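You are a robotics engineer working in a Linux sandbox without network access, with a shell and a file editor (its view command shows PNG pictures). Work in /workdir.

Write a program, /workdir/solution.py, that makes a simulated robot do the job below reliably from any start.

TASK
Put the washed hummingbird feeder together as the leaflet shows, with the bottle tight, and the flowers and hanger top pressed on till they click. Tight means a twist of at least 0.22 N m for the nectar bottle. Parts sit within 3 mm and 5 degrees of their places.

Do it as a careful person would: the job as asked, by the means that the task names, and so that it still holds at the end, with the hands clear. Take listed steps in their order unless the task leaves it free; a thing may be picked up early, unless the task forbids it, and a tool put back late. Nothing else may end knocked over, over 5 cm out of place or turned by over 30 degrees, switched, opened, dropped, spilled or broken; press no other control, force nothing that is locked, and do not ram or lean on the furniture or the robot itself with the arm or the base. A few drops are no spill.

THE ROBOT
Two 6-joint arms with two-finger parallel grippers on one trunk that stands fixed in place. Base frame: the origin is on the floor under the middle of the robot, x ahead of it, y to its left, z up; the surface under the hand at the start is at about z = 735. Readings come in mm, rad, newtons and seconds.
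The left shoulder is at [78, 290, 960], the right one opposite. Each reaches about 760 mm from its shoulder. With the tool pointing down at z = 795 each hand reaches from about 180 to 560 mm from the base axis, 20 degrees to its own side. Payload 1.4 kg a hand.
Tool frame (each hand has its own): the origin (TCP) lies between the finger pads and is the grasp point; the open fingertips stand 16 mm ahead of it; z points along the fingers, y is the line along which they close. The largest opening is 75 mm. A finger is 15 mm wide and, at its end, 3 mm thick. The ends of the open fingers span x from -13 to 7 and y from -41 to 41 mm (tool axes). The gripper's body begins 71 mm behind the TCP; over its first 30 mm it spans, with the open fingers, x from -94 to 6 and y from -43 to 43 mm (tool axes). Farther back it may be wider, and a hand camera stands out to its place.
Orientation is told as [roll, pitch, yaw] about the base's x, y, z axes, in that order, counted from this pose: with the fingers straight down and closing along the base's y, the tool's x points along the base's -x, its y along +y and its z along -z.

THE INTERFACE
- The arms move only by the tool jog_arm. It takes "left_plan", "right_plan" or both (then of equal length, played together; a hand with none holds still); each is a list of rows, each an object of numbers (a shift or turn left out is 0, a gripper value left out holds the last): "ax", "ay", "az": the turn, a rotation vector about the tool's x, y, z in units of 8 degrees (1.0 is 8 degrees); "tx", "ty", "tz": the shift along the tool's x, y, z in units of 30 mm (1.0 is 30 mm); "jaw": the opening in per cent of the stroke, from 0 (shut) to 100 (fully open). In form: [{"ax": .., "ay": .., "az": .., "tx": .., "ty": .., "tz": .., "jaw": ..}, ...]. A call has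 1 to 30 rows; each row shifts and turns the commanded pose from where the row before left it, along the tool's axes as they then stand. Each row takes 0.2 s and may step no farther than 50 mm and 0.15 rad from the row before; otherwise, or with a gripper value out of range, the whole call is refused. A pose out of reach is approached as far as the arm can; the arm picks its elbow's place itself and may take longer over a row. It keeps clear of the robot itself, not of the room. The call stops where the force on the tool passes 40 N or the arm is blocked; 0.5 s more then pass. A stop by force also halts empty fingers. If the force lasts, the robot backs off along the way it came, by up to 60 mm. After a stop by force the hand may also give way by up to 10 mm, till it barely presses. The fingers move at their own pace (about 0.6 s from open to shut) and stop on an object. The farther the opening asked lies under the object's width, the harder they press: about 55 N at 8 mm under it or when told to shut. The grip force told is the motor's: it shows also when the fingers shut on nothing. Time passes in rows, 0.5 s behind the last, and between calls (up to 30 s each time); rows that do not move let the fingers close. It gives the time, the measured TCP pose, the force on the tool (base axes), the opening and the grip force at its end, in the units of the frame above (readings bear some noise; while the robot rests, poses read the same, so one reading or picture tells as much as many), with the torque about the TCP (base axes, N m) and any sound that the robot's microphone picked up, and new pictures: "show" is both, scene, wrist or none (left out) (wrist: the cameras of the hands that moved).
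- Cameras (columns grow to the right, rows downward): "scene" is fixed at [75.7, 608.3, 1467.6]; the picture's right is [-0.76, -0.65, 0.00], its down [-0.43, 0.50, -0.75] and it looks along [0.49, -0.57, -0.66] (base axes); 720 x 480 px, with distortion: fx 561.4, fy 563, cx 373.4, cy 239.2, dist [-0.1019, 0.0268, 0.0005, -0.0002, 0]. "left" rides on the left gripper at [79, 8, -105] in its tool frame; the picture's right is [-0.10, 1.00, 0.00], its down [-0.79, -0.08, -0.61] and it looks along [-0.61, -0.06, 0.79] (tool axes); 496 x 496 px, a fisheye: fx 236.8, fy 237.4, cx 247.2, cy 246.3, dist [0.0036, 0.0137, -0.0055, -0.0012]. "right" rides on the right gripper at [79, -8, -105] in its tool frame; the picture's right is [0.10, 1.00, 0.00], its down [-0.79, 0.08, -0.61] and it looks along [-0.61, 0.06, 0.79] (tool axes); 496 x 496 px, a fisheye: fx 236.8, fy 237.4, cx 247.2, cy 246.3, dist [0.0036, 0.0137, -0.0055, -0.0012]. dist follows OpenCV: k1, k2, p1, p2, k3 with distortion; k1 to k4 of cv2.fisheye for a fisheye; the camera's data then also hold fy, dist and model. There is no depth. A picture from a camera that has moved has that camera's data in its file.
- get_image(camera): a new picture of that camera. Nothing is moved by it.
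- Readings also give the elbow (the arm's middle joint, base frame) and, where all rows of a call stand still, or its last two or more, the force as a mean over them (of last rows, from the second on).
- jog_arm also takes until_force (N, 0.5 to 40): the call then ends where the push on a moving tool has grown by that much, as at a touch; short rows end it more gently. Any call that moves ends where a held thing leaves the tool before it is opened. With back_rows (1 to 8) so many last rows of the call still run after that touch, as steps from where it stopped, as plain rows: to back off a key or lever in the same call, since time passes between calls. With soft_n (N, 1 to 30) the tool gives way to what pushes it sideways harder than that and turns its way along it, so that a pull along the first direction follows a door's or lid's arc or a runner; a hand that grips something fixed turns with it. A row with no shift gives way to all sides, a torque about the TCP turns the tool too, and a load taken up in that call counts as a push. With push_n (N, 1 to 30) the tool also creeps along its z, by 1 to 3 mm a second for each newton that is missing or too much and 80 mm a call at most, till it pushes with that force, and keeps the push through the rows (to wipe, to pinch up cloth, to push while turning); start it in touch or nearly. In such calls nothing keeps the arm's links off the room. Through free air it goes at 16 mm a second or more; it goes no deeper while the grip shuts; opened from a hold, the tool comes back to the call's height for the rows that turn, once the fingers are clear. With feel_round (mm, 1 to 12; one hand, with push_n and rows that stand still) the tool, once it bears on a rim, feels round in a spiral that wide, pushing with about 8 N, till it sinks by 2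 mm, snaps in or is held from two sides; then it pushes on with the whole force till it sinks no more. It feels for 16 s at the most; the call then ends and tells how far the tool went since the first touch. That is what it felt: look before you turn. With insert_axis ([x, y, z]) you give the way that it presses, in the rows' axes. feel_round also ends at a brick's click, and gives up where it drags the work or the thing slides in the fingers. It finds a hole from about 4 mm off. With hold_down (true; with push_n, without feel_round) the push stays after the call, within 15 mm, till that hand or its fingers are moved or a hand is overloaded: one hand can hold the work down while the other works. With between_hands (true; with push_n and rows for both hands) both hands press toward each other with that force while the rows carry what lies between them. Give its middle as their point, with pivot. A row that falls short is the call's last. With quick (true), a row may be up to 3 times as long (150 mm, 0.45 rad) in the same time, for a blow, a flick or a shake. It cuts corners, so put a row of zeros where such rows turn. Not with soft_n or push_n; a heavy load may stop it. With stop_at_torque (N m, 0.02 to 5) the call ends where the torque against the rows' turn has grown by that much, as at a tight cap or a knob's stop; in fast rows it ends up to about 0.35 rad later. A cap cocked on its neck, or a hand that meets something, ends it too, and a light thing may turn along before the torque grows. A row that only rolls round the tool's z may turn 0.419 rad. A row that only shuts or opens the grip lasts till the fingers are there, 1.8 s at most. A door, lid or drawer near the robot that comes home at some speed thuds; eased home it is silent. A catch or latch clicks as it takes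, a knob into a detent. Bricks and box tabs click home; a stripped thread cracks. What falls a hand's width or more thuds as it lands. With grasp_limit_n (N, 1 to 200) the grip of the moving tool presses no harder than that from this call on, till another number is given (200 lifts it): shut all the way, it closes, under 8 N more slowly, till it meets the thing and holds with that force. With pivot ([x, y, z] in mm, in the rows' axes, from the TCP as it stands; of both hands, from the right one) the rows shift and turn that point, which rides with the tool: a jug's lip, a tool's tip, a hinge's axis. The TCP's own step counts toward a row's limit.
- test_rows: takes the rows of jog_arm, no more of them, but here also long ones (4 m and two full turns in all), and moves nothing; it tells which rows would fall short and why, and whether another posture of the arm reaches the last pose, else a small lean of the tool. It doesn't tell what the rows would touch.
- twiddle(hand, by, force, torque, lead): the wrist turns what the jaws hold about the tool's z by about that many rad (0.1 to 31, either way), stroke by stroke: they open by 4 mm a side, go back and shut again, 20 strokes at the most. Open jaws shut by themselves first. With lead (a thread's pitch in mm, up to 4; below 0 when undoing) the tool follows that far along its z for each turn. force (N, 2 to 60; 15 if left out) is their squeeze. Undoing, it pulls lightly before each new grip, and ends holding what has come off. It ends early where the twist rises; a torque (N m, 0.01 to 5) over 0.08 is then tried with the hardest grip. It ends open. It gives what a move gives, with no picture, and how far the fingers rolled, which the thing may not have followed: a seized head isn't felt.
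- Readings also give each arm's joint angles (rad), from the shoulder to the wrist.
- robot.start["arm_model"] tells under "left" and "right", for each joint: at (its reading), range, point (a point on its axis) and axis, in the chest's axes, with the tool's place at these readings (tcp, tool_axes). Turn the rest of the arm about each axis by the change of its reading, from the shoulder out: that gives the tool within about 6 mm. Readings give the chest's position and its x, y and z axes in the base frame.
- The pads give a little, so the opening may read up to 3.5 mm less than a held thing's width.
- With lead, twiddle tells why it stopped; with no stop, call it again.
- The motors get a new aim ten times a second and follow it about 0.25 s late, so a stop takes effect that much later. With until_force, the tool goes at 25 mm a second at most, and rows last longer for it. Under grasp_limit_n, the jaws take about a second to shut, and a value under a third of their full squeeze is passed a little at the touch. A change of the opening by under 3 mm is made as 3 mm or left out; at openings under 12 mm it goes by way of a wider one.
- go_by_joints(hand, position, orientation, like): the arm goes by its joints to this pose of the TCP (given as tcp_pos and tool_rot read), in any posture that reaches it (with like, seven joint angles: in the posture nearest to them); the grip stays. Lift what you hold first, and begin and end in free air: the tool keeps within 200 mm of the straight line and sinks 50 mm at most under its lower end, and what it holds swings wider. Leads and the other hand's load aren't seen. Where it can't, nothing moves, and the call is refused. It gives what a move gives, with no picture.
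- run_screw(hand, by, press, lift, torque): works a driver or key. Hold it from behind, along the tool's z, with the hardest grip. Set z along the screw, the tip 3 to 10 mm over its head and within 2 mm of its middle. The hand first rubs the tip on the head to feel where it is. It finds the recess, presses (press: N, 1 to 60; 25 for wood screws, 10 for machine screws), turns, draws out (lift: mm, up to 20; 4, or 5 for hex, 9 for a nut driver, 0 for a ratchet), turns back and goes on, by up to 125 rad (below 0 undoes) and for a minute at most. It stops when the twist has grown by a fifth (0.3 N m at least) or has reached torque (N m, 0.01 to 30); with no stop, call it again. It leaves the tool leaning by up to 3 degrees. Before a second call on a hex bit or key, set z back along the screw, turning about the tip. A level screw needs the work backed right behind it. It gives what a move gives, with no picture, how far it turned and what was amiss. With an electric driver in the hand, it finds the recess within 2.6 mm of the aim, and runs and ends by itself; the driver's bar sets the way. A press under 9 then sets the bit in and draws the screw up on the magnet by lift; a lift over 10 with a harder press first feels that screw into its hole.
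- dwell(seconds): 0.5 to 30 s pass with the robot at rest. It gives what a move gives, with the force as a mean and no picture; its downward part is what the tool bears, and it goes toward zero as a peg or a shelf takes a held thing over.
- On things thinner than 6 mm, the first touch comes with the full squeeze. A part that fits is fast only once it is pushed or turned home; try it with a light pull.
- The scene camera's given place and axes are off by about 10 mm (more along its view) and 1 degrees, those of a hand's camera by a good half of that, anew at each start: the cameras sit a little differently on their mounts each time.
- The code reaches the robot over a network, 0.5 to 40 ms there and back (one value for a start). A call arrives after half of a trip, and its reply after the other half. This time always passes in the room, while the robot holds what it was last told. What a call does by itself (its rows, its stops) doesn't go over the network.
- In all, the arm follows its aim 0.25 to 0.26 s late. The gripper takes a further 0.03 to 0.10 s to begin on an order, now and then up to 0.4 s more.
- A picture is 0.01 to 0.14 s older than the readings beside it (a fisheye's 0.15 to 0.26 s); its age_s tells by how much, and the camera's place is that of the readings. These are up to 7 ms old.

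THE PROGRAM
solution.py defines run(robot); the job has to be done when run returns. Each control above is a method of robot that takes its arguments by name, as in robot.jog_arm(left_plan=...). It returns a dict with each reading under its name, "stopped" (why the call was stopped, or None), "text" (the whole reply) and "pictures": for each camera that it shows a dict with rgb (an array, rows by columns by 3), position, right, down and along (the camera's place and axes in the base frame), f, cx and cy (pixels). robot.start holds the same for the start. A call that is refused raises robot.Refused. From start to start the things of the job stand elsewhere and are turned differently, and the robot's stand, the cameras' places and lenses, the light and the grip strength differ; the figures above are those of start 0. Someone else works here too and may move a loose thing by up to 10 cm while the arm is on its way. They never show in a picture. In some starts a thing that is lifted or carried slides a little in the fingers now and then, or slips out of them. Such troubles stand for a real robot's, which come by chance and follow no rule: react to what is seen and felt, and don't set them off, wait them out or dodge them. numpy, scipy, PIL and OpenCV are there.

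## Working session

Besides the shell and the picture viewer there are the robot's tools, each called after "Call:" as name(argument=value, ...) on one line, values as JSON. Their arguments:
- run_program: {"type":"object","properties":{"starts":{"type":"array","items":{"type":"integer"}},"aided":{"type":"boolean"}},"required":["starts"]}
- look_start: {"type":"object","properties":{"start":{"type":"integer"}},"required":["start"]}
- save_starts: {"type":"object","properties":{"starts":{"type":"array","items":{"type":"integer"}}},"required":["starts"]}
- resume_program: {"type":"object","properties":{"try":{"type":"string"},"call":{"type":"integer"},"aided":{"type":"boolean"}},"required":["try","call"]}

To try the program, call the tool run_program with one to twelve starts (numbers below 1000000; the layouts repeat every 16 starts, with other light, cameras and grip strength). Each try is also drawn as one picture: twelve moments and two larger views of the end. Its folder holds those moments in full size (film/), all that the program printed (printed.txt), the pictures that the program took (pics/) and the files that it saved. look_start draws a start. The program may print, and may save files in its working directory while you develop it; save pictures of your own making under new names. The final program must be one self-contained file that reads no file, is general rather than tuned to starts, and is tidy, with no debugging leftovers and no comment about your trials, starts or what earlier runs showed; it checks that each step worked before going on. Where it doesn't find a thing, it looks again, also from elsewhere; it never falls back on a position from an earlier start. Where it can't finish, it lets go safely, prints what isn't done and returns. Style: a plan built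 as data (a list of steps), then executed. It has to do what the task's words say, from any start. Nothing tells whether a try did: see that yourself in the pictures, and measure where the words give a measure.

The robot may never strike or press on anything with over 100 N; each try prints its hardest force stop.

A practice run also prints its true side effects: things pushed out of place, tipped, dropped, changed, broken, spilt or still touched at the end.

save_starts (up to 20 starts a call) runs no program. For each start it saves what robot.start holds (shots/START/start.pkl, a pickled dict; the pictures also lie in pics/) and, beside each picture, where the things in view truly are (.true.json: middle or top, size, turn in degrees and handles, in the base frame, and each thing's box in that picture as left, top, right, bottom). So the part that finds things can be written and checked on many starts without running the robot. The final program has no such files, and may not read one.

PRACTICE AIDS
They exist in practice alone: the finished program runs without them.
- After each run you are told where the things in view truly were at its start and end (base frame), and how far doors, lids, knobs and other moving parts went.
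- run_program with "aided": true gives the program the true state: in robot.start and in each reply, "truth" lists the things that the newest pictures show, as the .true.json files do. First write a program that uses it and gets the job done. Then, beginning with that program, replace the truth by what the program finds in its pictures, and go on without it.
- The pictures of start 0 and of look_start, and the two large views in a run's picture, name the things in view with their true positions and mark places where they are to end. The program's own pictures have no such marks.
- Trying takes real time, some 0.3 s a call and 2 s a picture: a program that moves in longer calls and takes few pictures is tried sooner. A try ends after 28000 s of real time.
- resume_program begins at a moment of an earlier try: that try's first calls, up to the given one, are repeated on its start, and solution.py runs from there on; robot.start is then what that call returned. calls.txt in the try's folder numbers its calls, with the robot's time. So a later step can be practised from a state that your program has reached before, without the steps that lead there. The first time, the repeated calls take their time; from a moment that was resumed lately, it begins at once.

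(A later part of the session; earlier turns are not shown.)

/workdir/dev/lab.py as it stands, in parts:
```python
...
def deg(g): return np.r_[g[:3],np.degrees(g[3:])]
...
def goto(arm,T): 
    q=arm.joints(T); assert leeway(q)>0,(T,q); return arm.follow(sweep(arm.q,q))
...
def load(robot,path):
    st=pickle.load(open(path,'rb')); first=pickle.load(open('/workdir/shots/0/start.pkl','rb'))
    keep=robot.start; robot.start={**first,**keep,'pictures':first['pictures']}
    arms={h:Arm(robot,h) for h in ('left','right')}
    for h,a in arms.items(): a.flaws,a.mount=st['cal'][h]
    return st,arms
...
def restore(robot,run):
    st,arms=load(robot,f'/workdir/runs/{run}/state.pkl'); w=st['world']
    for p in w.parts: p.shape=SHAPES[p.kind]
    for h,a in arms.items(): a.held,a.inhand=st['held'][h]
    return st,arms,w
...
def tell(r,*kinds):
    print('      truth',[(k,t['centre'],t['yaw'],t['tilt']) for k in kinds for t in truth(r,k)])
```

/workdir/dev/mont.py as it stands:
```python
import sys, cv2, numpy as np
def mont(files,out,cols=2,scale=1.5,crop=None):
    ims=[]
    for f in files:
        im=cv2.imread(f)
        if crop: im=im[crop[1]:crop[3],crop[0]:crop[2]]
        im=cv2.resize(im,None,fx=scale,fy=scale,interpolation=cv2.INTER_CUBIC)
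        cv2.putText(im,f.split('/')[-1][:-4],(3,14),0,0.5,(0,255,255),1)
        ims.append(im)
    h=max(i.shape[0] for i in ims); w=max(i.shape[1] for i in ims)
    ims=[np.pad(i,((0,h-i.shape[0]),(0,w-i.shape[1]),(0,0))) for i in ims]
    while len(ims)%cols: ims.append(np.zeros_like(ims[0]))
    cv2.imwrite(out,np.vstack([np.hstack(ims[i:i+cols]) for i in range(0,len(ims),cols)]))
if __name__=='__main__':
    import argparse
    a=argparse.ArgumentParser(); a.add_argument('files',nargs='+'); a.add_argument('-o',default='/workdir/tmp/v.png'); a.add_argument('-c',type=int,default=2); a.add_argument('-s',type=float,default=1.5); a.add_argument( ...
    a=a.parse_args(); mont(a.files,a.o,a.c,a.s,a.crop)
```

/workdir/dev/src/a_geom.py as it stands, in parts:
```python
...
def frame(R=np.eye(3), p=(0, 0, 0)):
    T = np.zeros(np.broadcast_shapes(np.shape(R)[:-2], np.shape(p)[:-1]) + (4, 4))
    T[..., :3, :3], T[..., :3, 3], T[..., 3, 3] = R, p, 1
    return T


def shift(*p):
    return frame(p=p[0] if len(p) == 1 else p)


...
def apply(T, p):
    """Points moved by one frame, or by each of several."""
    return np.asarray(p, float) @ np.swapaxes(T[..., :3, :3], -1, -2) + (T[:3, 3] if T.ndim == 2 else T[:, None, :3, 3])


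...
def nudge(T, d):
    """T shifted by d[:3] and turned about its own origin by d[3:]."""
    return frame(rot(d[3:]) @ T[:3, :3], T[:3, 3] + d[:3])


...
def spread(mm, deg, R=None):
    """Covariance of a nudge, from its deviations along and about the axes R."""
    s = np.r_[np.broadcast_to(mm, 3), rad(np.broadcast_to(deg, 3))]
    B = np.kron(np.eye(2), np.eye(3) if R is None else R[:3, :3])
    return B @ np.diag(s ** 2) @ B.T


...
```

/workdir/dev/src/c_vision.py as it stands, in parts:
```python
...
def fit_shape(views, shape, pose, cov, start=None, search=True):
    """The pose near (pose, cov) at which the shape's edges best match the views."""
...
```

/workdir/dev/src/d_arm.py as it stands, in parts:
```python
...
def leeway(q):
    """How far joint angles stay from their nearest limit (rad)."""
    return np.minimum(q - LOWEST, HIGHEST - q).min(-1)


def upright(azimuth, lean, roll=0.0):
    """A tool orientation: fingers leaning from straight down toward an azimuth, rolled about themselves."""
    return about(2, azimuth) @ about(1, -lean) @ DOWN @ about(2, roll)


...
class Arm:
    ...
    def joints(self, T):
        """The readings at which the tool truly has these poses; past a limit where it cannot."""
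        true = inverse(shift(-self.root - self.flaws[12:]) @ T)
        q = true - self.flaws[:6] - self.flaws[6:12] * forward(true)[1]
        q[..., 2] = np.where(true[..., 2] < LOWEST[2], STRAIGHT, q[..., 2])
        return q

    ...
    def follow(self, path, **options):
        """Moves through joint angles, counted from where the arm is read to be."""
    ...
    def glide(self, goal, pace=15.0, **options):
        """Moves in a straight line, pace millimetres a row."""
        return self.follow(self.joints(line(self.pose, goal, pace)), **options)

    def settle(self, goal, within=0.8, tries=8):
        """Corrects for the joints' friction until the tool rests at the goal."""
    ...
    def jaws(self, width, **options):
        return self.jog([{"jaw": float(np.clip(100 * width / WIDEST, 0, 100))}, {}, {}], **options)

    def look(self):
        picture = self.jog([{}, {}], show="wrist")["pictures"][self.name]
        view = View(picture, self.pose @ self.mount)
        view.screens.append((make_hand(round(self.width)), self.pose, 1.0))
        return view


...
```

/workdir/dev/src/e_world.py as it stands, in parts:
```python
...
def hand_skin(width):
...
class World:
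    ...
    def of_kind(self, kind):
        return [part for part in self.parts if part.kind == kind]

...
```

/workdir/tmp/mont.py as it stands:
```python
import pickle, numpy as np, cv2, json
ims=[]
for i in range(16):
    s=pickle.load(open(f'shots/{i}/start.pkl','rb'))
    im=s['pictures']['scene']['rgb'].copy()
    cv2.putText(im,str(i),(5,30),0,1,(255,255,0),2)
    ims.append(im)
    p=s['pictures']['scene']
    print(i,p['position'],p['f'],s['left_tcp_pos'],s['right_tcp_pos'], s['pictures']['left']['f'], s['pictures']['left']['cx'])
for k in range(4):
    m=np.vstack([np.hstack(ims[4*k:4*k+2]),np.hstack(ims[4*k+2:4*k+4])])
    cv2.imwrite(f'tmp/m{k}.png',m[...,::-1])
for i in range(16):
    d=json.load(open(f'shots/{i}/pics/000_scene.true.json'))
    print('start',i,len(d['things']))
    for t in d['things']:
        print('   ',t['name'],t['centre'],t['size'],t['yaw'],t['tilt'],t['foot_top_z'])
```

```bash
cd /workdir && python - <<'EOF'
import numpy as np
np.set_printoptions(linewidth=300,suppress=True,precision=1)
d=np.load('runs/026_start0/id.npy'); print(d[0].round(3))
J=d[:,15:][:,[0,1,3,4,5,6]]
for j in (0,1,2):
    s=slice(64*j,64*j+50)
    print('joint',j+1,'commanded',((d[s,j]-d[0,j])*1000).round(0).astype(int))
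    for k in range(5):
        print('   raw',k+1,((J[s,k]-J[0,k])*1000).round(0).astype(int))
    print('   ik3',((d[s,8]-d[0,8])*1000).round(0).astype(int))
    print('   Fz',d[s,14])
EOF
grep -o '"text": ".*' runs/026_start0/calls.txt | head -2; head -c 600 runs/026_start0/calls.txt
```

```text
[ 0.5  0.8  1.2  0.9 -0.   0.   0.5  0.8  1.2  0.9 -0.   0.  -0.8  0.4 -1.1  0.5  0.8  0.   1.2  0.9  1.6  0. ]
joint 1 commanded [  0   1   3   4   6   7   9  10  12  13  15  16  15  13  12  10   9   7   6   4   3   1   0  -1  -3  -4  -6  -7  -9 -10 -12 -13 -12 -10  -9  -7  -6  -4  -3  -1   0   1   3   4   6   7   9  10  12  13]
   raw 1 [  0   4   4   5   5   5   9  12  12  14  16  16  16  16  14  14  12  12  12  11   9   7   5   4   2   2   0  -2  -2  -5  -7 -10  -9  -7  -5  -5  -5  -5  -3  -2   0   2   2   4   5   5   9  11  12  14]
   raw 2 [0 5 5 5 5 5 5 7 5 5 5 5 5 5 5 5 5 5 5 5 8 8 8 8 8 8 8 8 8 8 8 8 8 8 8 8 8 8 8 8 8 8 8 8 8 8 8 8 8 8]
   raw 3 [  0  -5  -5  -5  -5  -3  -3  -3  -3  -3  -3  -3  -3  -3  -3  -3  -3  -3  -3  -3 -10  -8  -8  -8  -8  -8   0   0   0   0  -5  -3  -5  -5  -5  -5  -3  -5  -5  -5  -5  -5  -5  -5  -5  -5  -5  -5  -5  -5]
   raw 4 [ 0  0  0  0  0 -4 -4 -6 -4 -4 -4 -6 -6 -6 -6 -6 -6 -6 -6 -6  3  3  3  3  0  0 -4 -4 -4 -4 -2 -2 -2 -2 -2 -2 -4 -2 -2 -2 -2 -2 -2 -2 -2 -2 -2 -2 -2 -2]
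   raw 5 [0 2 2 2 2 0 2 2 2 2 2 2 2 2 2 2 2 0 0 0 2 2 2 2 2 2 2 2 2 2 2 2 2 2 2 2 2 2 2 2 2 2 2 2 2 2 2 2 2 2]
   ik3 [  0  -8  -5  -5  -8  -4  -5  -4  -3  -3  -4  -3  -3  -3  -3  -3  -3  -2  -2  -2  -9  -9 -12  -9 -10  -9   0   0  -2  -2  -5  -4  -4  -5  -5  -5  -5  -4  -3  -5  -6  -6  -6  -5  -6  -7  -2  -7  -7  -6]
   Fz [-1.1 -0.8  0.  -0.1 -0.6  0.3 -0.2  1.   0.9  0.1  0.8 -0.1  0.  -0.6  1.1 -0.1 -0.2 -0.4  0.8  0.9 -0.4 -1.3  0.2 -0.1 -0.1  0.  -0.3 -0.3 -0.5 -0.3 -0.3  1.4  0.5  0.7  0.2  0.   0.5 -0.1 -0.4 -0.7 -0.8 -0.3  1.1  0.  -0.3 -0.4 -1.1 -0.8 -0.1  0.2]
joint 2 commanded [  1   3   4   6   7   9  10  12  13  15  16  18  16  15  13  12  10   9   7   6   4   3   1   0  -1  -3  -4  -6  -7  -9 -10 -12 -10  -9  -7  -6  -4  -3  -1   0   1   3   4   6   7   9  10  12  13  15]
   raw 1 [5 4 5 4 4 5 4 4 4 4 4 2 2 4 2 4 4 4 2 2 4 4 2 7 4 2 4 4 4 2 5 4 2 2 4 4 4 4 4 2 4 4 2 5 4 4 4 4 4 4]
   raw 2 [12 12 12 12 14 14 15 15 19 21 21 24 28 28 28 28 28 28 24 24 26 24 24 15 14 12 14 14 14 14  5  7  7  5  7  5  5  5  5  5  8  7  8  8 10 10 14 14 21 21]
   raw 3 [-10 -10  -8  -7  -7  -7  -7  -7  -8  -8  -8  -8 -17 -17 -12 -12 -12 -19 -10 -10 -12 -12 -15  -8  -5  -5  -7  -7  -7  -7  -5  -5  -5  -1  -3  -3  -3  -3   0   0  -1  -1  -3  -3  -3  -3  -3  -3  -8  -8]
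   raw 4 [ 3  3  0  0  1  1  0  0  1  1  1  1  5  5  1  1  3 10  0  0  3  3  7 -2 -4  0  0  0  0  0 -6 -4 -4 -7  0  0 -2 -2 -7 -7  0  0 -2  0 -4 -2 -2 -2  1  1]
   raw 5 [2 2 2 2 2 2 2 2 2 2 2 2 2 2 2 2 2 2 2 2 2 2 2 5 5 4 5 5 5 5 5 4 4 4 5 5 5 5 5 5 5 5 5 5 5 5 5 5 5 5]
   ik3 [-12  -9  -8  -8  -7  -3  -7  -7 -10  -8  -7  -9 -15 -16 -12 -11 -11 -20 -11 -10 -13 -12 -14  -5  -4  -6  -5  -5  -5  -5  -5  -3  -3  -1  -3  -5  -6  -3  -2  -3   0  -1  -7  -4  -3  -2  -2  -3 -10  -6]
   Fz [-0.3  0.6  0.5  0.  -0.3 -0.3  0.3 -0.5 -1.4 -0.1  0.4 -0.3 -0.8  0.1 -0.2  0.6 -0.3 -0.2  1.   0.1 -1.2  0.  -0.3  0.6 -0.5 -0.3  0.1 -0.5 -0.5  0.   0.9  0.1 -0.7  0.2 -0.1 -0.1 -0.7 -1.  -0.5  0.  -1.3 -1.   0.2 -0.2 -0.7  0.8  0.3  0.2 -0.2  0.3]
joint 3 commanded [  2   4   6   8  10  12  14  16  18  20  22  24  22  20  18  16  14  12  10   8   6   4   2   0  -2  -4  -6  -8 -10 -12 -14 -16 -14 -12 -10  -8  -6  -4  -2   0   2   4   6   8  10  12  14  16  18  20]
   raw 1 [4 4 4 4 4 4 2 4 4 5 4 4 4 4 2 4 2 4 4 4 4 4 4 4 4 4 4 2 4 2 2 4 2 2 2 2 2 4 4 4 5 2 0 2 5 4 2 4 2 2]
   raw 2 [22 17 19 19 19 14 14 15 14 14 14 14 14 14 12 14 14 14 14 14 14 14 14 14 12 14 14 14 12 14 14 12 14 14 10 12 12 12 12 12 12 12 12 12 12 12 12 12 12 12]
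   raw 3 [-10  -3  -3  -3  -1  11   9   9  12  18  18  18  19  14  14  14   9   4   7   7   4   4  -3  -3  -3  -5  -5  -7 -14 -14 -24 -31 -24 -24 -14 -14 -14  -7  -8  -8  -5  -3   4   4   4   4  14  14  14  16]
   raw 4 [-2 -4 -4 -4 -4 -7  0 -2 -4 -7 -2 -2 -4  0 -4 -4 -2  0 -9 -9 -4 -4 -2 -2 -4 -2 -2 -2 -2 -2  3  7  1  1 -2  3  1 -4 -2 -2 -4 -4 -6 -6 -4 -4 -9 -4 -6 -6]
   raw 5 [4 4 4 5 5 5 5 5 5 5 5 5 5 5 4 4 4 4 4 4 4 4 4 4 4 4 4 4 5 4 4 5 5 5 5 5 5 5 5 5 5 5 5 5 5 5 4 5 4 5]
   ik3 [-12  -4  -2  -2  -4  11   9   9  11  17  17  17  20  13  13  14   9   5   5   5   2   2  -3  -1  -4  -4  -5  -9 -15 -13 -26 -31 -27 -26 -13 -17 -18  -6 -10 -10  -3  -2   3   4   4   4  14  13  13  14]
   Fz [-0.9  0.  -1.1  0.2 -0.3  0.  -0.1  0.2 -0.8  0.9  0.7  1.4  0.1 -0.5 -0.2  0.7 -0.8 -0.5 -0.3  0.4 -0.7 -0.6  0.  -0.3  0.2 -0.4 -0.3  1.   0.5 -0.2 -0.2  0.9 -0.3 -0.1 -0.6 -0.7 -0.9 -0.5 -0.5 -0.9 -0.2  0.2 -0.6 -0.1  0.8  0.3 -0.2  0.2  0.7  0.2]
1 2.3 s jog_arm
2 3.2 s jog_arm
3 7.2 s jog_arm
4 8.1 s jog_arm
5 11.9 s jog_arm
6 12.8 s jog_arm
7 15.0 s jog_arm
8 15.9 s jog_arm
9 17.7 s jog_arm
10 18.6 s jog_arm
11 21.1 s jog_arm
12 22.0 s jog_arm
13 28.5 s jog_arm
14 29.4 s jog_arm
15 31.0 s jog_arm
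16 31.9 s jog_arm
17 33.7 s jog_arm
18 34.6 s jog_arm
19 36.1 s jog_arm
20 37.0 s jog_arm
21 40.3 s jog_arm
22 44.2 s jog_arm
23 48.1 s jog_arm
24 49.0 s jog_arm
25 51.8 s jog_arm
26 52.7 s jog_arm
27 56.1 s jog_arm
28 57.0 s jog_arm
29 59.5 s jog_arm
30 60.4 s jog_arm
31 61.9 s jog_arm
32 62.8 s jog_arm
33 64.6 s jog_arm
34 65.5 s jog_arm
3
```

```bash
cd /workdir
cat > solution.py <<'EOF'
import sys; sys.path.insert(0,'/workdir/dev')
from lab import *
def run(robot):
    st,arms,w=restore(robot,'024_start0'); a=arms['right']; dish=w.of_kind('dish')[0]; cover=w.of_kind('cover')[0]; b=w.of_kind('bottle')[0]
    h=a.held; seat=st['truth']
    P=a.pose
    r=a.jog([{}],push_n=20,feel_round=5,insert_axis=list(P[:3,:3].T@-Z)); print(r['text'][-400:],deg(gap(P,a.pose)))
    a.look(); tell(a.reply,'hanger','bottle','dish')
EOF
```

```text
(no output)
```

Call:
resume_program(try="025_start0", call=681, aided=true)

```text
start 0: the program ran to its end; ended at 789 s after 2 calls; force stops 0; side effects: feeder roof is still touched; picture: runs/027_start0/film.png
truly, at the start (base frame, mm): nectar dish middle [613.0, -9.0, 773.0], turned 98.0 degrees; feeder cover middle [640.0, 235.0, 758.0], turned -90.0 degrees; perch middle [518.0, 305.0, 754.0], turned 180.0 degrees; perch middle [366.0, 256.0, 742.0], turned -111.0 degrees; perch middle [577.0, 127.0, 754.0], turned -78.0 degrees; perch middle [431.0, 265.0, 754.0], turned -18.0 degrees; perch middle [498.0, 375.0, 747.0], turned -30.0 degrees; perch middle [353.0, -66.0, 742.0], turned 100.0 degrees; feeding flower middle [515.0, -201.0, 755.0], turned -163.0 degrees; feeding flower middle [477.0, -289.0, 755.0], turned 21.0 degrees; feeding flower middle [498.0, -393.0, 743.0], turned 173.0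 degrees; feeding flower middle [601.0, -395.0, 743.0], turned 34.0 degrees; feeding flower middle [391.0, -262.0, 743.0], turned -143.0 degrees; feeding flower middle [517.0, -337.0, 755.0], turned -179.0 degrees; nectar bottle middle [655.0, -200.0, 814.0], turned -90.0 degrees; hanger top middle [602.0, -273.0, 769.0], turned -9.0 degrees
truly, at the end (base frame, mm): nectar dish middle [478.0, -27.0, 773.0], turned -16.0 degrees; feeder cover middle [479.0, -27.0, 777.0], turned 163.0 degrees; perch middle [545.0, 37.0, 758.0], turned 44.0 degrees; perch middle [366.0, 256.0, 742.0], turned -111.0 degrees; perch middle [577.0, 127.0, 754.0], turned -78.0 degrees; perch middle [431.0, 265.0, 754.0], turned -18.0 degrees; perch middle [498.0, 376.0, 747.0], turned -29.0 degrees; perch middle [353.0, -66.0, 742.0], turned 100.0 degrees; feeding flower middle [434.0, -13.0, 784.0], turned 62.0 degrees; feeding flower middle [477.0, -289.0, 755.0], turned 21.0 degrees; feeding flower middle [498.0, -393.0, 743.0], turned 173.0 degrees; feeding flower middle [601.0, -395.0, 743.0], turned 34.0 degrees; feeding flower middle [391.0, -262.0, 743.0], turned -143.0 degrees; feeding flower middle [517.0, -337.0, 755.0], turned -179.0 degrees; nectar bottle middle [478.0, -27.0, 855.0], turned 144.0 degrees; hanger top middle [477.0, -24.0, 944.0], turned 15.0 degrees
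  [1] t=788.6 right n=1 {'push_n': 20, 'feel_round': 5, 'insert_axis': [np.float64(0.34933790952209876), np.float64(0.0022189796342862904), np.float64(0.9369941841335583)]} p=[471.3 -28.8 941.5] F=[-2.2, -0.7, 9.5] M=[-0.06, -0.04, -0.02] w=54.7 g=55.6 stop=None {'the right tool went since the first touch': [0.7, 0.9, -0.6], 'stops so far': 1}
, -0.02]
right_width: 54.7
right_grip_force: 55.6
right_joint angles: [0.602, 0.641, 0.0, 1.147, 0.908, 1.627, 0.068]
right_elbow: [205.9, -198.9, 1171.9]
right joints allow a turn about the tool's z of: [1.92, -2.094]
the right tool went since the first touch: [0.7, 0.9, -0.6]
chest position: [-0.2, 0.0, 960.1]
chest axes: [[1.0, 0.0, 0.0002], [0.0, 1.0, 0.0], [-0.0002, 0.0, 1.0]]
stops so far: 1 [-0.03  1.33 -1.79  0.97 -3.92 -0.79]
  [2] t=789.5 right n=2 {'show': 'wrist'} p=[471.3 -28.7 941.5] F=[-2.9, -1.6, 8.4] M=[-0.07, -0.06, -0.04] w=54.7 g=55.3 stop=None {'stops so far': 1}
      truth [('hanger', [477.0, -24.0, 944.0], 15.0, 2), ('bottle', [478.0, -27.0, 855.0], 144.0, 0), ('dish', [478.0, -27.0, 773.0], -16.0, 0)]
```

```bash
cd /workdir && cat > solution.py <<'EOF'
import sys; sys.path.insert(0,'/workdir/dev')
from lab import *
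def run(robot):
    st,arms,w=restore(robot,'024_start0'); a=arms['right']; dish=w.of_kind('dish')[0]; cover=w.of_kind('cover')[0]; b=w.of_kind('bottle')[0]
    h=a.held; seat=st['truth']
    a.glide(shift(0,0,35)@a.pose,8); G=a.pose; rng=np.random.default_rng(0)
    for prof in ([9,18,18,14,10,6,3,0],[8,16,16,14,12,10,8,6,4,2,0],[12,24,24,18,12,6,0]):
        out=[]; c=np.zeros(2)
        for k in range(9):
            d=rng.normal(size=2)*1.5-c; c+=d
            P=a.pose; a.follow(a.joints(np.array([shift(*d,z)@P for z in prof])))
            v=a.look(); F=fit_shape([v],cover.shape,cover.pose,spread(3,1))
            out.append(np.r_[gap(G,a.pose)[:3]-[*c,0],(gap(G,a.pose)-gap(cover.pose,F.pose))[:3]-[*c,0]])
        print(np.array(out)); print(np.std(out[1:],0))
EOF
```

```text
(no output)
```

Call:
resume_program(try="025_start0", call=681)

```text
start 0: the program ran to its end; ended at 860 s after 55 calls; force stops 0; side effects: feeder roof is still touched; picture: runs/028_start0/film.png
truly, at the start (base frame, mm): nectar dish middle [613.0, -9.0, 773.0], turned 98.0 degrees; feeder cover middle [640.0, 235.0, 758.0], turned -90.0 degrees; perch middle [518.0, 305.0, 754.0], turned 180.0 degrees; perch middle [366.0, 256.0, 742.0], turned -111.0 degrees; perch middle [577.0, 127.0, 754.0], turned -78.0 degrees; perch middle [431.0, 265.0, 754.0], turned -18.0 degrees; perch middle [498.0, 375.0, 747.0], turned -30.0 degrees; perch middle [353.0, -66.0, 742.0], turned 100.0 degrees; feeding flower middle [515.0, -201.0, 755.0], turned -163.0 degrees; feeding flower middle [477.0, -289.0, 755.0], turned 21.0 degrees; feeding flower middle [498.0, -393.0, 743.0], turned 173.0 degrees; feeding flower middle [601.0, -395.0, 743.0], turned 34.0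 degrees; feeding flower middle [391.0, -262.0, 743.0], turned -143.0 degrees; feeding flower middle [517.0, -337.0, 755.0], turned -179.0 degrees; nectar bottle middle [655.0, -200.0, 814.0], turned -90.0 degrees; hanger top middle [602.0, -273.0, 769.0], turned -9.0 degrees
truly, at the end (base frame, mm): nectar dish middle [477.0, -28.0, 773.0], turned -16.0 degrees; feeder cover middle [477.0, -28.0, 777.0], turned 163.0 degrees; perch middle [544.0, 36.0, 758.0], turned 44.0 degrees; perch middle [366.0, 256.0, 742.0], turned -111.0 degrees; perch middle [577.0, 127.0, 754.0], turned -78.0 degrees; perch middle [431.0, 265.0, 754.0], turned -18.0 degrees; perch middle [498.0, 376.0, 747.0], turned -29.0 degrees; perch middle [353.0, -66.0, 742.0], turned 100.0 degrees; feeding flower middle [432.0, -14.0, 784.0], turned 62.0 degrees; feeding flower middle [477.0, -289.0, 755.0], turned 21.0 degrees; feeding flower middle [498.0, -393.0, 743.0], turned 173.0 degrees; feeding flower middle [601.0, -395.0, 743.0], turned 34.0 degrees; feeding flower middle [391.0, -262.0, 743.0], turned -143.0 degrees; feeding flower middle [517.0, -337.0, 755.0], turned -179.0 degrees; nectar bottle middle [477.0, -28.0, 855.0], turned 144.0 degrees; hanger top middle [478.0, -29.0, 961.0], turned 15.0 degrees
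right n=2 {'show': 'wrist'} p=[472.5 -30.2 962.3] F=[0.6, 0.5, 0.0] M=[0.02, 0.03, 0.0] w=54.7 g=55.3 stop=None {'stops so far': 1}
  [42] t=841.5 right n=7 {} p=[470.7 -30.8 962.6] F=[3.1, 1.8, 1.3] M=[0.0, 0.03, -0.02] w=54.7 g=54.9 stop=None {'stops so far': 1}
  [43] t=842.4 right n=2 {'show': 'wrist'} p=[470.5 -30.2 962. ] F=[1.3, 0.2, 0.2] M=[-0.02, 0.02, 0.0] w=54.7 g=54.8 stop=None {'stops so far': 1}
  [44] t=844.3 right n=7 {} p=[473.9 -31.2 960.9] F=[0.4, 0.4, 0.7] M=[-0.02, 0.02, -0.01] w=54.7 g=54.8 stop=None {'stops so far': 1}
  [45] t=845.2 right n=2 {'show': 'wrist'} p=[473.8 -31.2 960.7] F=[1.1, 0.6, -0.2] M=[0.0, 0.01, -0.03] w=54.7 g=54.6 stop=None {'stops so far': 1}
  [46] t=847.3 right n=7 {} p=[472.1 -33.1 961.9] F=[3.0, 2.0, 1.1] M=[-0.03, 0.03, -0.01] w=54.7 g=55.1 stop=None {'stops so far': 1}
  [47] t=848.2 right n=2 {'show': 'wrist'} p=[471.8 -33.5 960.9] F=[0.6, 1.0, -0.3] M=[-0.01, 0.03, 0.02] w=54.7 g=54.9 stop=None {'stops so far': 1}
  [48] t=850.2 right n=7 {} p=[474.8 -30.6 961.9] F=[-1.9, -1.4, -1.5] M=[0.0, 0.02, -0.01] w=54.7 g=54.4 stop=None {'stops so far': 1}
  [49] t=851.1 right n=2 {'show': 'wrist'} p=[474.6 -30.2 962. ] F=[0.5, 0.0, 0.7] M=[0.04, 0.02, 0.0] w=54.7 g=54.8 stop=None {'stops so far': 1}
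  [50] t=853.0 right n=7 {} p=[475.2 -31.1 962.3] F=[0.9, 0.6, 0.6] M=[-0.02, 0.04, 0.0] w=54.7 g=54.5 stop=None {'stops so far': 1}
  [51] t=853.9 right n=2 {'show': 'wrist'} p=[475.1 -31.1 962.4] F=[0.8, 0.6, -0.2] M=[-0.04, -0.02, 0.03] w=54.7 g=55.3 stop=None {'stops so far': 1}
  [52] t=855.9 right n=7 {} p=[472.9 -34.6 963. ] F=[1.2, -0.4, 0.1] M=[0.01, 0.04, -0.01] w=54.7 g=54.7 stop=None {'stops so far': 1}
  [53] t=856.8 right n=2 {'show': 'wrist'} p=[472.9 -34.7 962.8] F=[1.1, 0.6, 0.1] M=[0.03, 0.02, -0.02] w=54.7 g=54.6 stop=None {'stops so far': 1}
  [54] t=858.8 right n=7 {} p=[473.2 -32.4 961.9] F=[3.4, 1.4, 1.6] M=[0.03, 0.01, 0.0] w=54.7 g=54.6 stop=None {'stops so far': 1}
  [55] t=859.7 right n=2 {'show': 'wrist'} p=[473.4 -32.8 961.4] F=[0.4, -0.2, -0.7] M=[-0.03, 0.02, 0.02] w=54.7 g=55.1 stop=None {'stops so far': 1}
[[ 0.29 -0.99 -4.33 -1.12 -0.49 -5.33]
 [ 0.08 -1.51 -3.88 -1.08 -1.27 -5.05]
 [ 1.11 -1.56 -4.15  0.09 -1.67 -5.28]
 [ 0.6  -1.45 -5.49 -1.36  0.09 -6.28]
 [ 0.18 -2.12 -5.24 -1.31 -0.71 -6.11]
 [ 1.18 -2.2  -4.11  0.23 -1.8  -4.87]
 [ 1.16 -2.12 -3.71 -0.21 -0.87 -4.44]
 [ 1.16 -1.95 -3.34 -0.33 -1.18 -4.17]
 [ 2.13 -2.84 -4.75  1.43 -2.87 -5.5 ]]
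[0.62 0.43 0.71 0.88 0.82 0.7 ]
```

```bash
cd /workdir && grep -v "t=" runs/028_start0/printed.txt
```

```text
[[-1.82 -0.02 -5.83 -3.29  0.55 -6.86]
 [-2.38 -0.77 -5.83 -3.95 -0.09 -6.91]
 [-1.94 -0.97 -5.22 -2.85 -0.74 -6.14]
 [-1.24 -0.32 -4.88 -2.72  0.17 -5.91]
 [-0.69  0.28 -5.72 -2.48  1.59 -6.95]
 [-1.   -0.58 -5.43 -2.12 -0.29 -6.5 ]
 [-0.35 -1.88 -4.08 -1.69 -1.35 -5.5 ]
 [-0.24 -0.3  -3.61 -1.59  0.5  -4.36]
 [-0.19 -0.82 -4.33 -1.79  0.31 -5.35]]
[0.76 0.59 0.76 0.74 0.82 0.82]
[[-1.01 -2.05 -3.25 -2.43 -1.17 -3.93]
 [-0.69 -1.84 -3.05 -1.76 -1.82 -4.12]
 [-0.61 -1.13 -3.04 -1.95 -0.96 -4.06]
 [-0.63 -0.72 -3.36 -2.34  0.41 -4.24]
 [-0.71 -1.41 -2.21 -2.79 -0.03 -3.28]
 [ 0.   -1.41 -4.32 -1.54 -0.81 -5.04]
 [-0.39 -1.77 -3.7  -1.93 -1.07 -4.75]
 [-0.24 -2.29 -3.53 -1.86 -1.33 -4.58]
 [-0.1  -1.51 -4.34 -1.32 -0.54 -5.65]]
[0.26 0.44 0.66 0.43 0.66 0.67]
[[ 0.29 -0.99 -4.33 -1.12 -0.49 -5.33]
 [ 0.08 -1.51 -3.88 -1.08 -1.27 -5.05]
 [ 1.11 -1.56 -4.15  0.09 -1.67 -5.28]
 [ 0.6  -1.45 -5.49 -1.36  0.09 -6.28]
 [ 0.18 -2.12 -5.24 -1.31 -0.71 -6.11]
 [ 1.18 -2.2  -4.11  0.23 -1.8  -4.87]
 [ 1.16 -2.12 -3.71 -0.21 -0.87 -4.44]
 [ 1.16 -1.95 -3.34 -0.33 -1.18 -4.17]
 [ 2.13 -2.84 -4.75  1.43 -2.87 -5.5 ]]
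[0.62 0.43 0.71 0.88 0.82 0.7 ]
```

```bash
cd /workdir
cat > solution.py <<'EOF'
import sys; sys.path.insert(0,'/workdir/dev')
from lab import *
def run(robot):
    st,arms=load(robot,'/workdir/runs/008_start0/state.pkl'); a=arms['right']; a.jaws(0)
    for name,R,p in (('cam75',upright(.55,rad(75)),(560,-100,850)),('cam60',upright(.55,rad(62)),(540,-110,830)),('back',upright(.6,rad(-50)),(290,-130,830)),('side',upright(.5,rad(72),np.pi/2),(540,-110,830))):
        G=frame(R,p)
        if leeway(a.joints(G))<.05: print(name,'unreachable',a.joints(G)); continue
        goto(a,shift(0,0,60)@G); a.glide(G); a.settle(G,1.5,3)
        for k in range(40):
            P=a.pose; m=gap(P,G); a.follow(a.joints(np.array([nudge(P,np.r_[.5*m[:2],-3,.5*m[3:]])]*2)))
            if a.force[2]>3.5 or a.reply['stopped']: break
        P=a.pose; print(name,k,P[:3,3],P[2,:3],a.force,a.reply['right_moment'],'skin low',apply(P,hand_skin(0))[:,2].min(), hand_skin(0)[apply(P,hand_skin(0))[:,2].argmin()],'cam',(P@a.mount)[:3,3],a.mount[:3,3])
        a.jog([{}],show='both')
        a.glide(shift(0,0,110)@P)
EOF
python dev/mont.py shots/{0,1,2,3,4,5,6,7,8,9,10,11,12,13,14,15}/pics/000_scene.png -c 4 -s 0.62
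```

```text
(no output)
```

Call:
resume_program(try="008_start0", call=42)

```text
start 0: the program ran to its end; ended at 158 s after 69 calls; force stops 0; side effects: none; picture: runs/029_start0/film.png
truly, at the start (base frame, mm): nectar dish middle [613.0, -9.0, 773.0], turned 98.0 degrees; feeder cover middle [640.0, 235.0, 758.0], turned -90.0 degrees; perch middle [518.0, 305.0, 754.0], turned 180.0 degrees; perch middle [366.0, 256.0, 742.0], turned -111.0 degrees; perch middle [577.0, 127.0, 754.0], turned -78.0 degrees; perch middle [431.0, 265.0, 754.0], turned -18.0 degrees; perch middle [498.0, 375.0, 747.0], turned -30.0 degrees; perch middle [353.0, -66.0, 742.0], turned 100.0 degrees; feeding flower middle [515.0, -201.0, 755.0], turned -163.0 degrees; feeding flower middle [477.0, -289.0, 755.0], turned 21.0 degrees; feeding flower middle [498.0, -393.0, 743.0], turned 173.0 degrees; feeding flower middle [601.0, -395.0, 743.0], turned 34.0 degrees; feeding flower middle [391.0, -262.0, 743.0], turned -143.0 degrees; feeding flower middle [517.0, -337.0, 755.0], turned -179.0 degrees; nectar bottle middle [655.0, -200.0, 814.0], turned -90.0 degrees; hanger top middle [602.0, -273.0, 769.0], turned -9.0 degrees
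truly, at the end (base frame, mm): nectar dish middle [613.0, -9.0, 773.0], turned 98.0 degrees; feeder cover middle [640.0, 235.0, 758.0], turned -90.0 degrees; perch middle [518.0, 305.0, 754.0], turned -180.0 degrees; perch middle [366.0, 256.0, 742.0], turned -111.0 degrees; perch middle [577.0, 127.0, 754.0], turned -78.0 degrees; perch middle [431.0, 265.0, 754.0], turned -18.0 degrees; perch middle [498.0, 375.0, 747.0], turned -30.0 degrees; perch middle [353.0, -66.0, 742.0], turned 100.0 degrees; feeding flower middle [517.0, -205.0, 758.0], turned -162.0 degrees; feeding flower middle [477.0, -289.0, 755.0], turned 21.0 degrees; feeding flower middle [498.0, -393.0, 743.0], turned 173.0 degrees; feeding flower middle [601.0, -395.0, 743.0], turned 34.0 degrees; feeding flower middle [391.0, -262.0, 743.0], turned -143.0 degrees; feeding flower middle [517.0, -337.0, 755.0], turned -179.0 degrees; nectar bottle middle [655.0, -200.0, 814.0], turned -90.0 degrees; hanger top middle [602.0, -273.0, 769.0], turned -9.0 degrees
cam75 12 [562.21 -99.54 817.2 ] [-0.97  0.   -0.25] [-2.7 -1.8  6.8] [-0.66, 0.99, -0.01] skin low 752.4542902856098 [ 92. -20. -98.] cam [ 466.16 -170.27  763.73] [  81.35  -10.28 -101.81]
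cam60 15 [ 540.43 -109.46  782.63] [-0.89 -0.   -0.47] [-1.9 -1.5  3.9] [-0.26, 0.44, 0.01] skin low 746.7191566251184 [ 92.  20. -98.] cam [ 436.54 -184.91  758.06] [  81.35  -10.28 -101.81]
back unreachable [ 0.63  1.21  1.03  1.77 -0.03  0.  ]
side 22 [ 544.52 -113.4   778.34] [-0.02  0.96 -0.29] [ 0.3 -0.7  4.3] [-0.38, 0.1, 0.04] skin low 755.3836302323649 [  7. -43. -62.] cam [417.69 -88.04 797.25] [  81.35  -10.28 -101.81]
```

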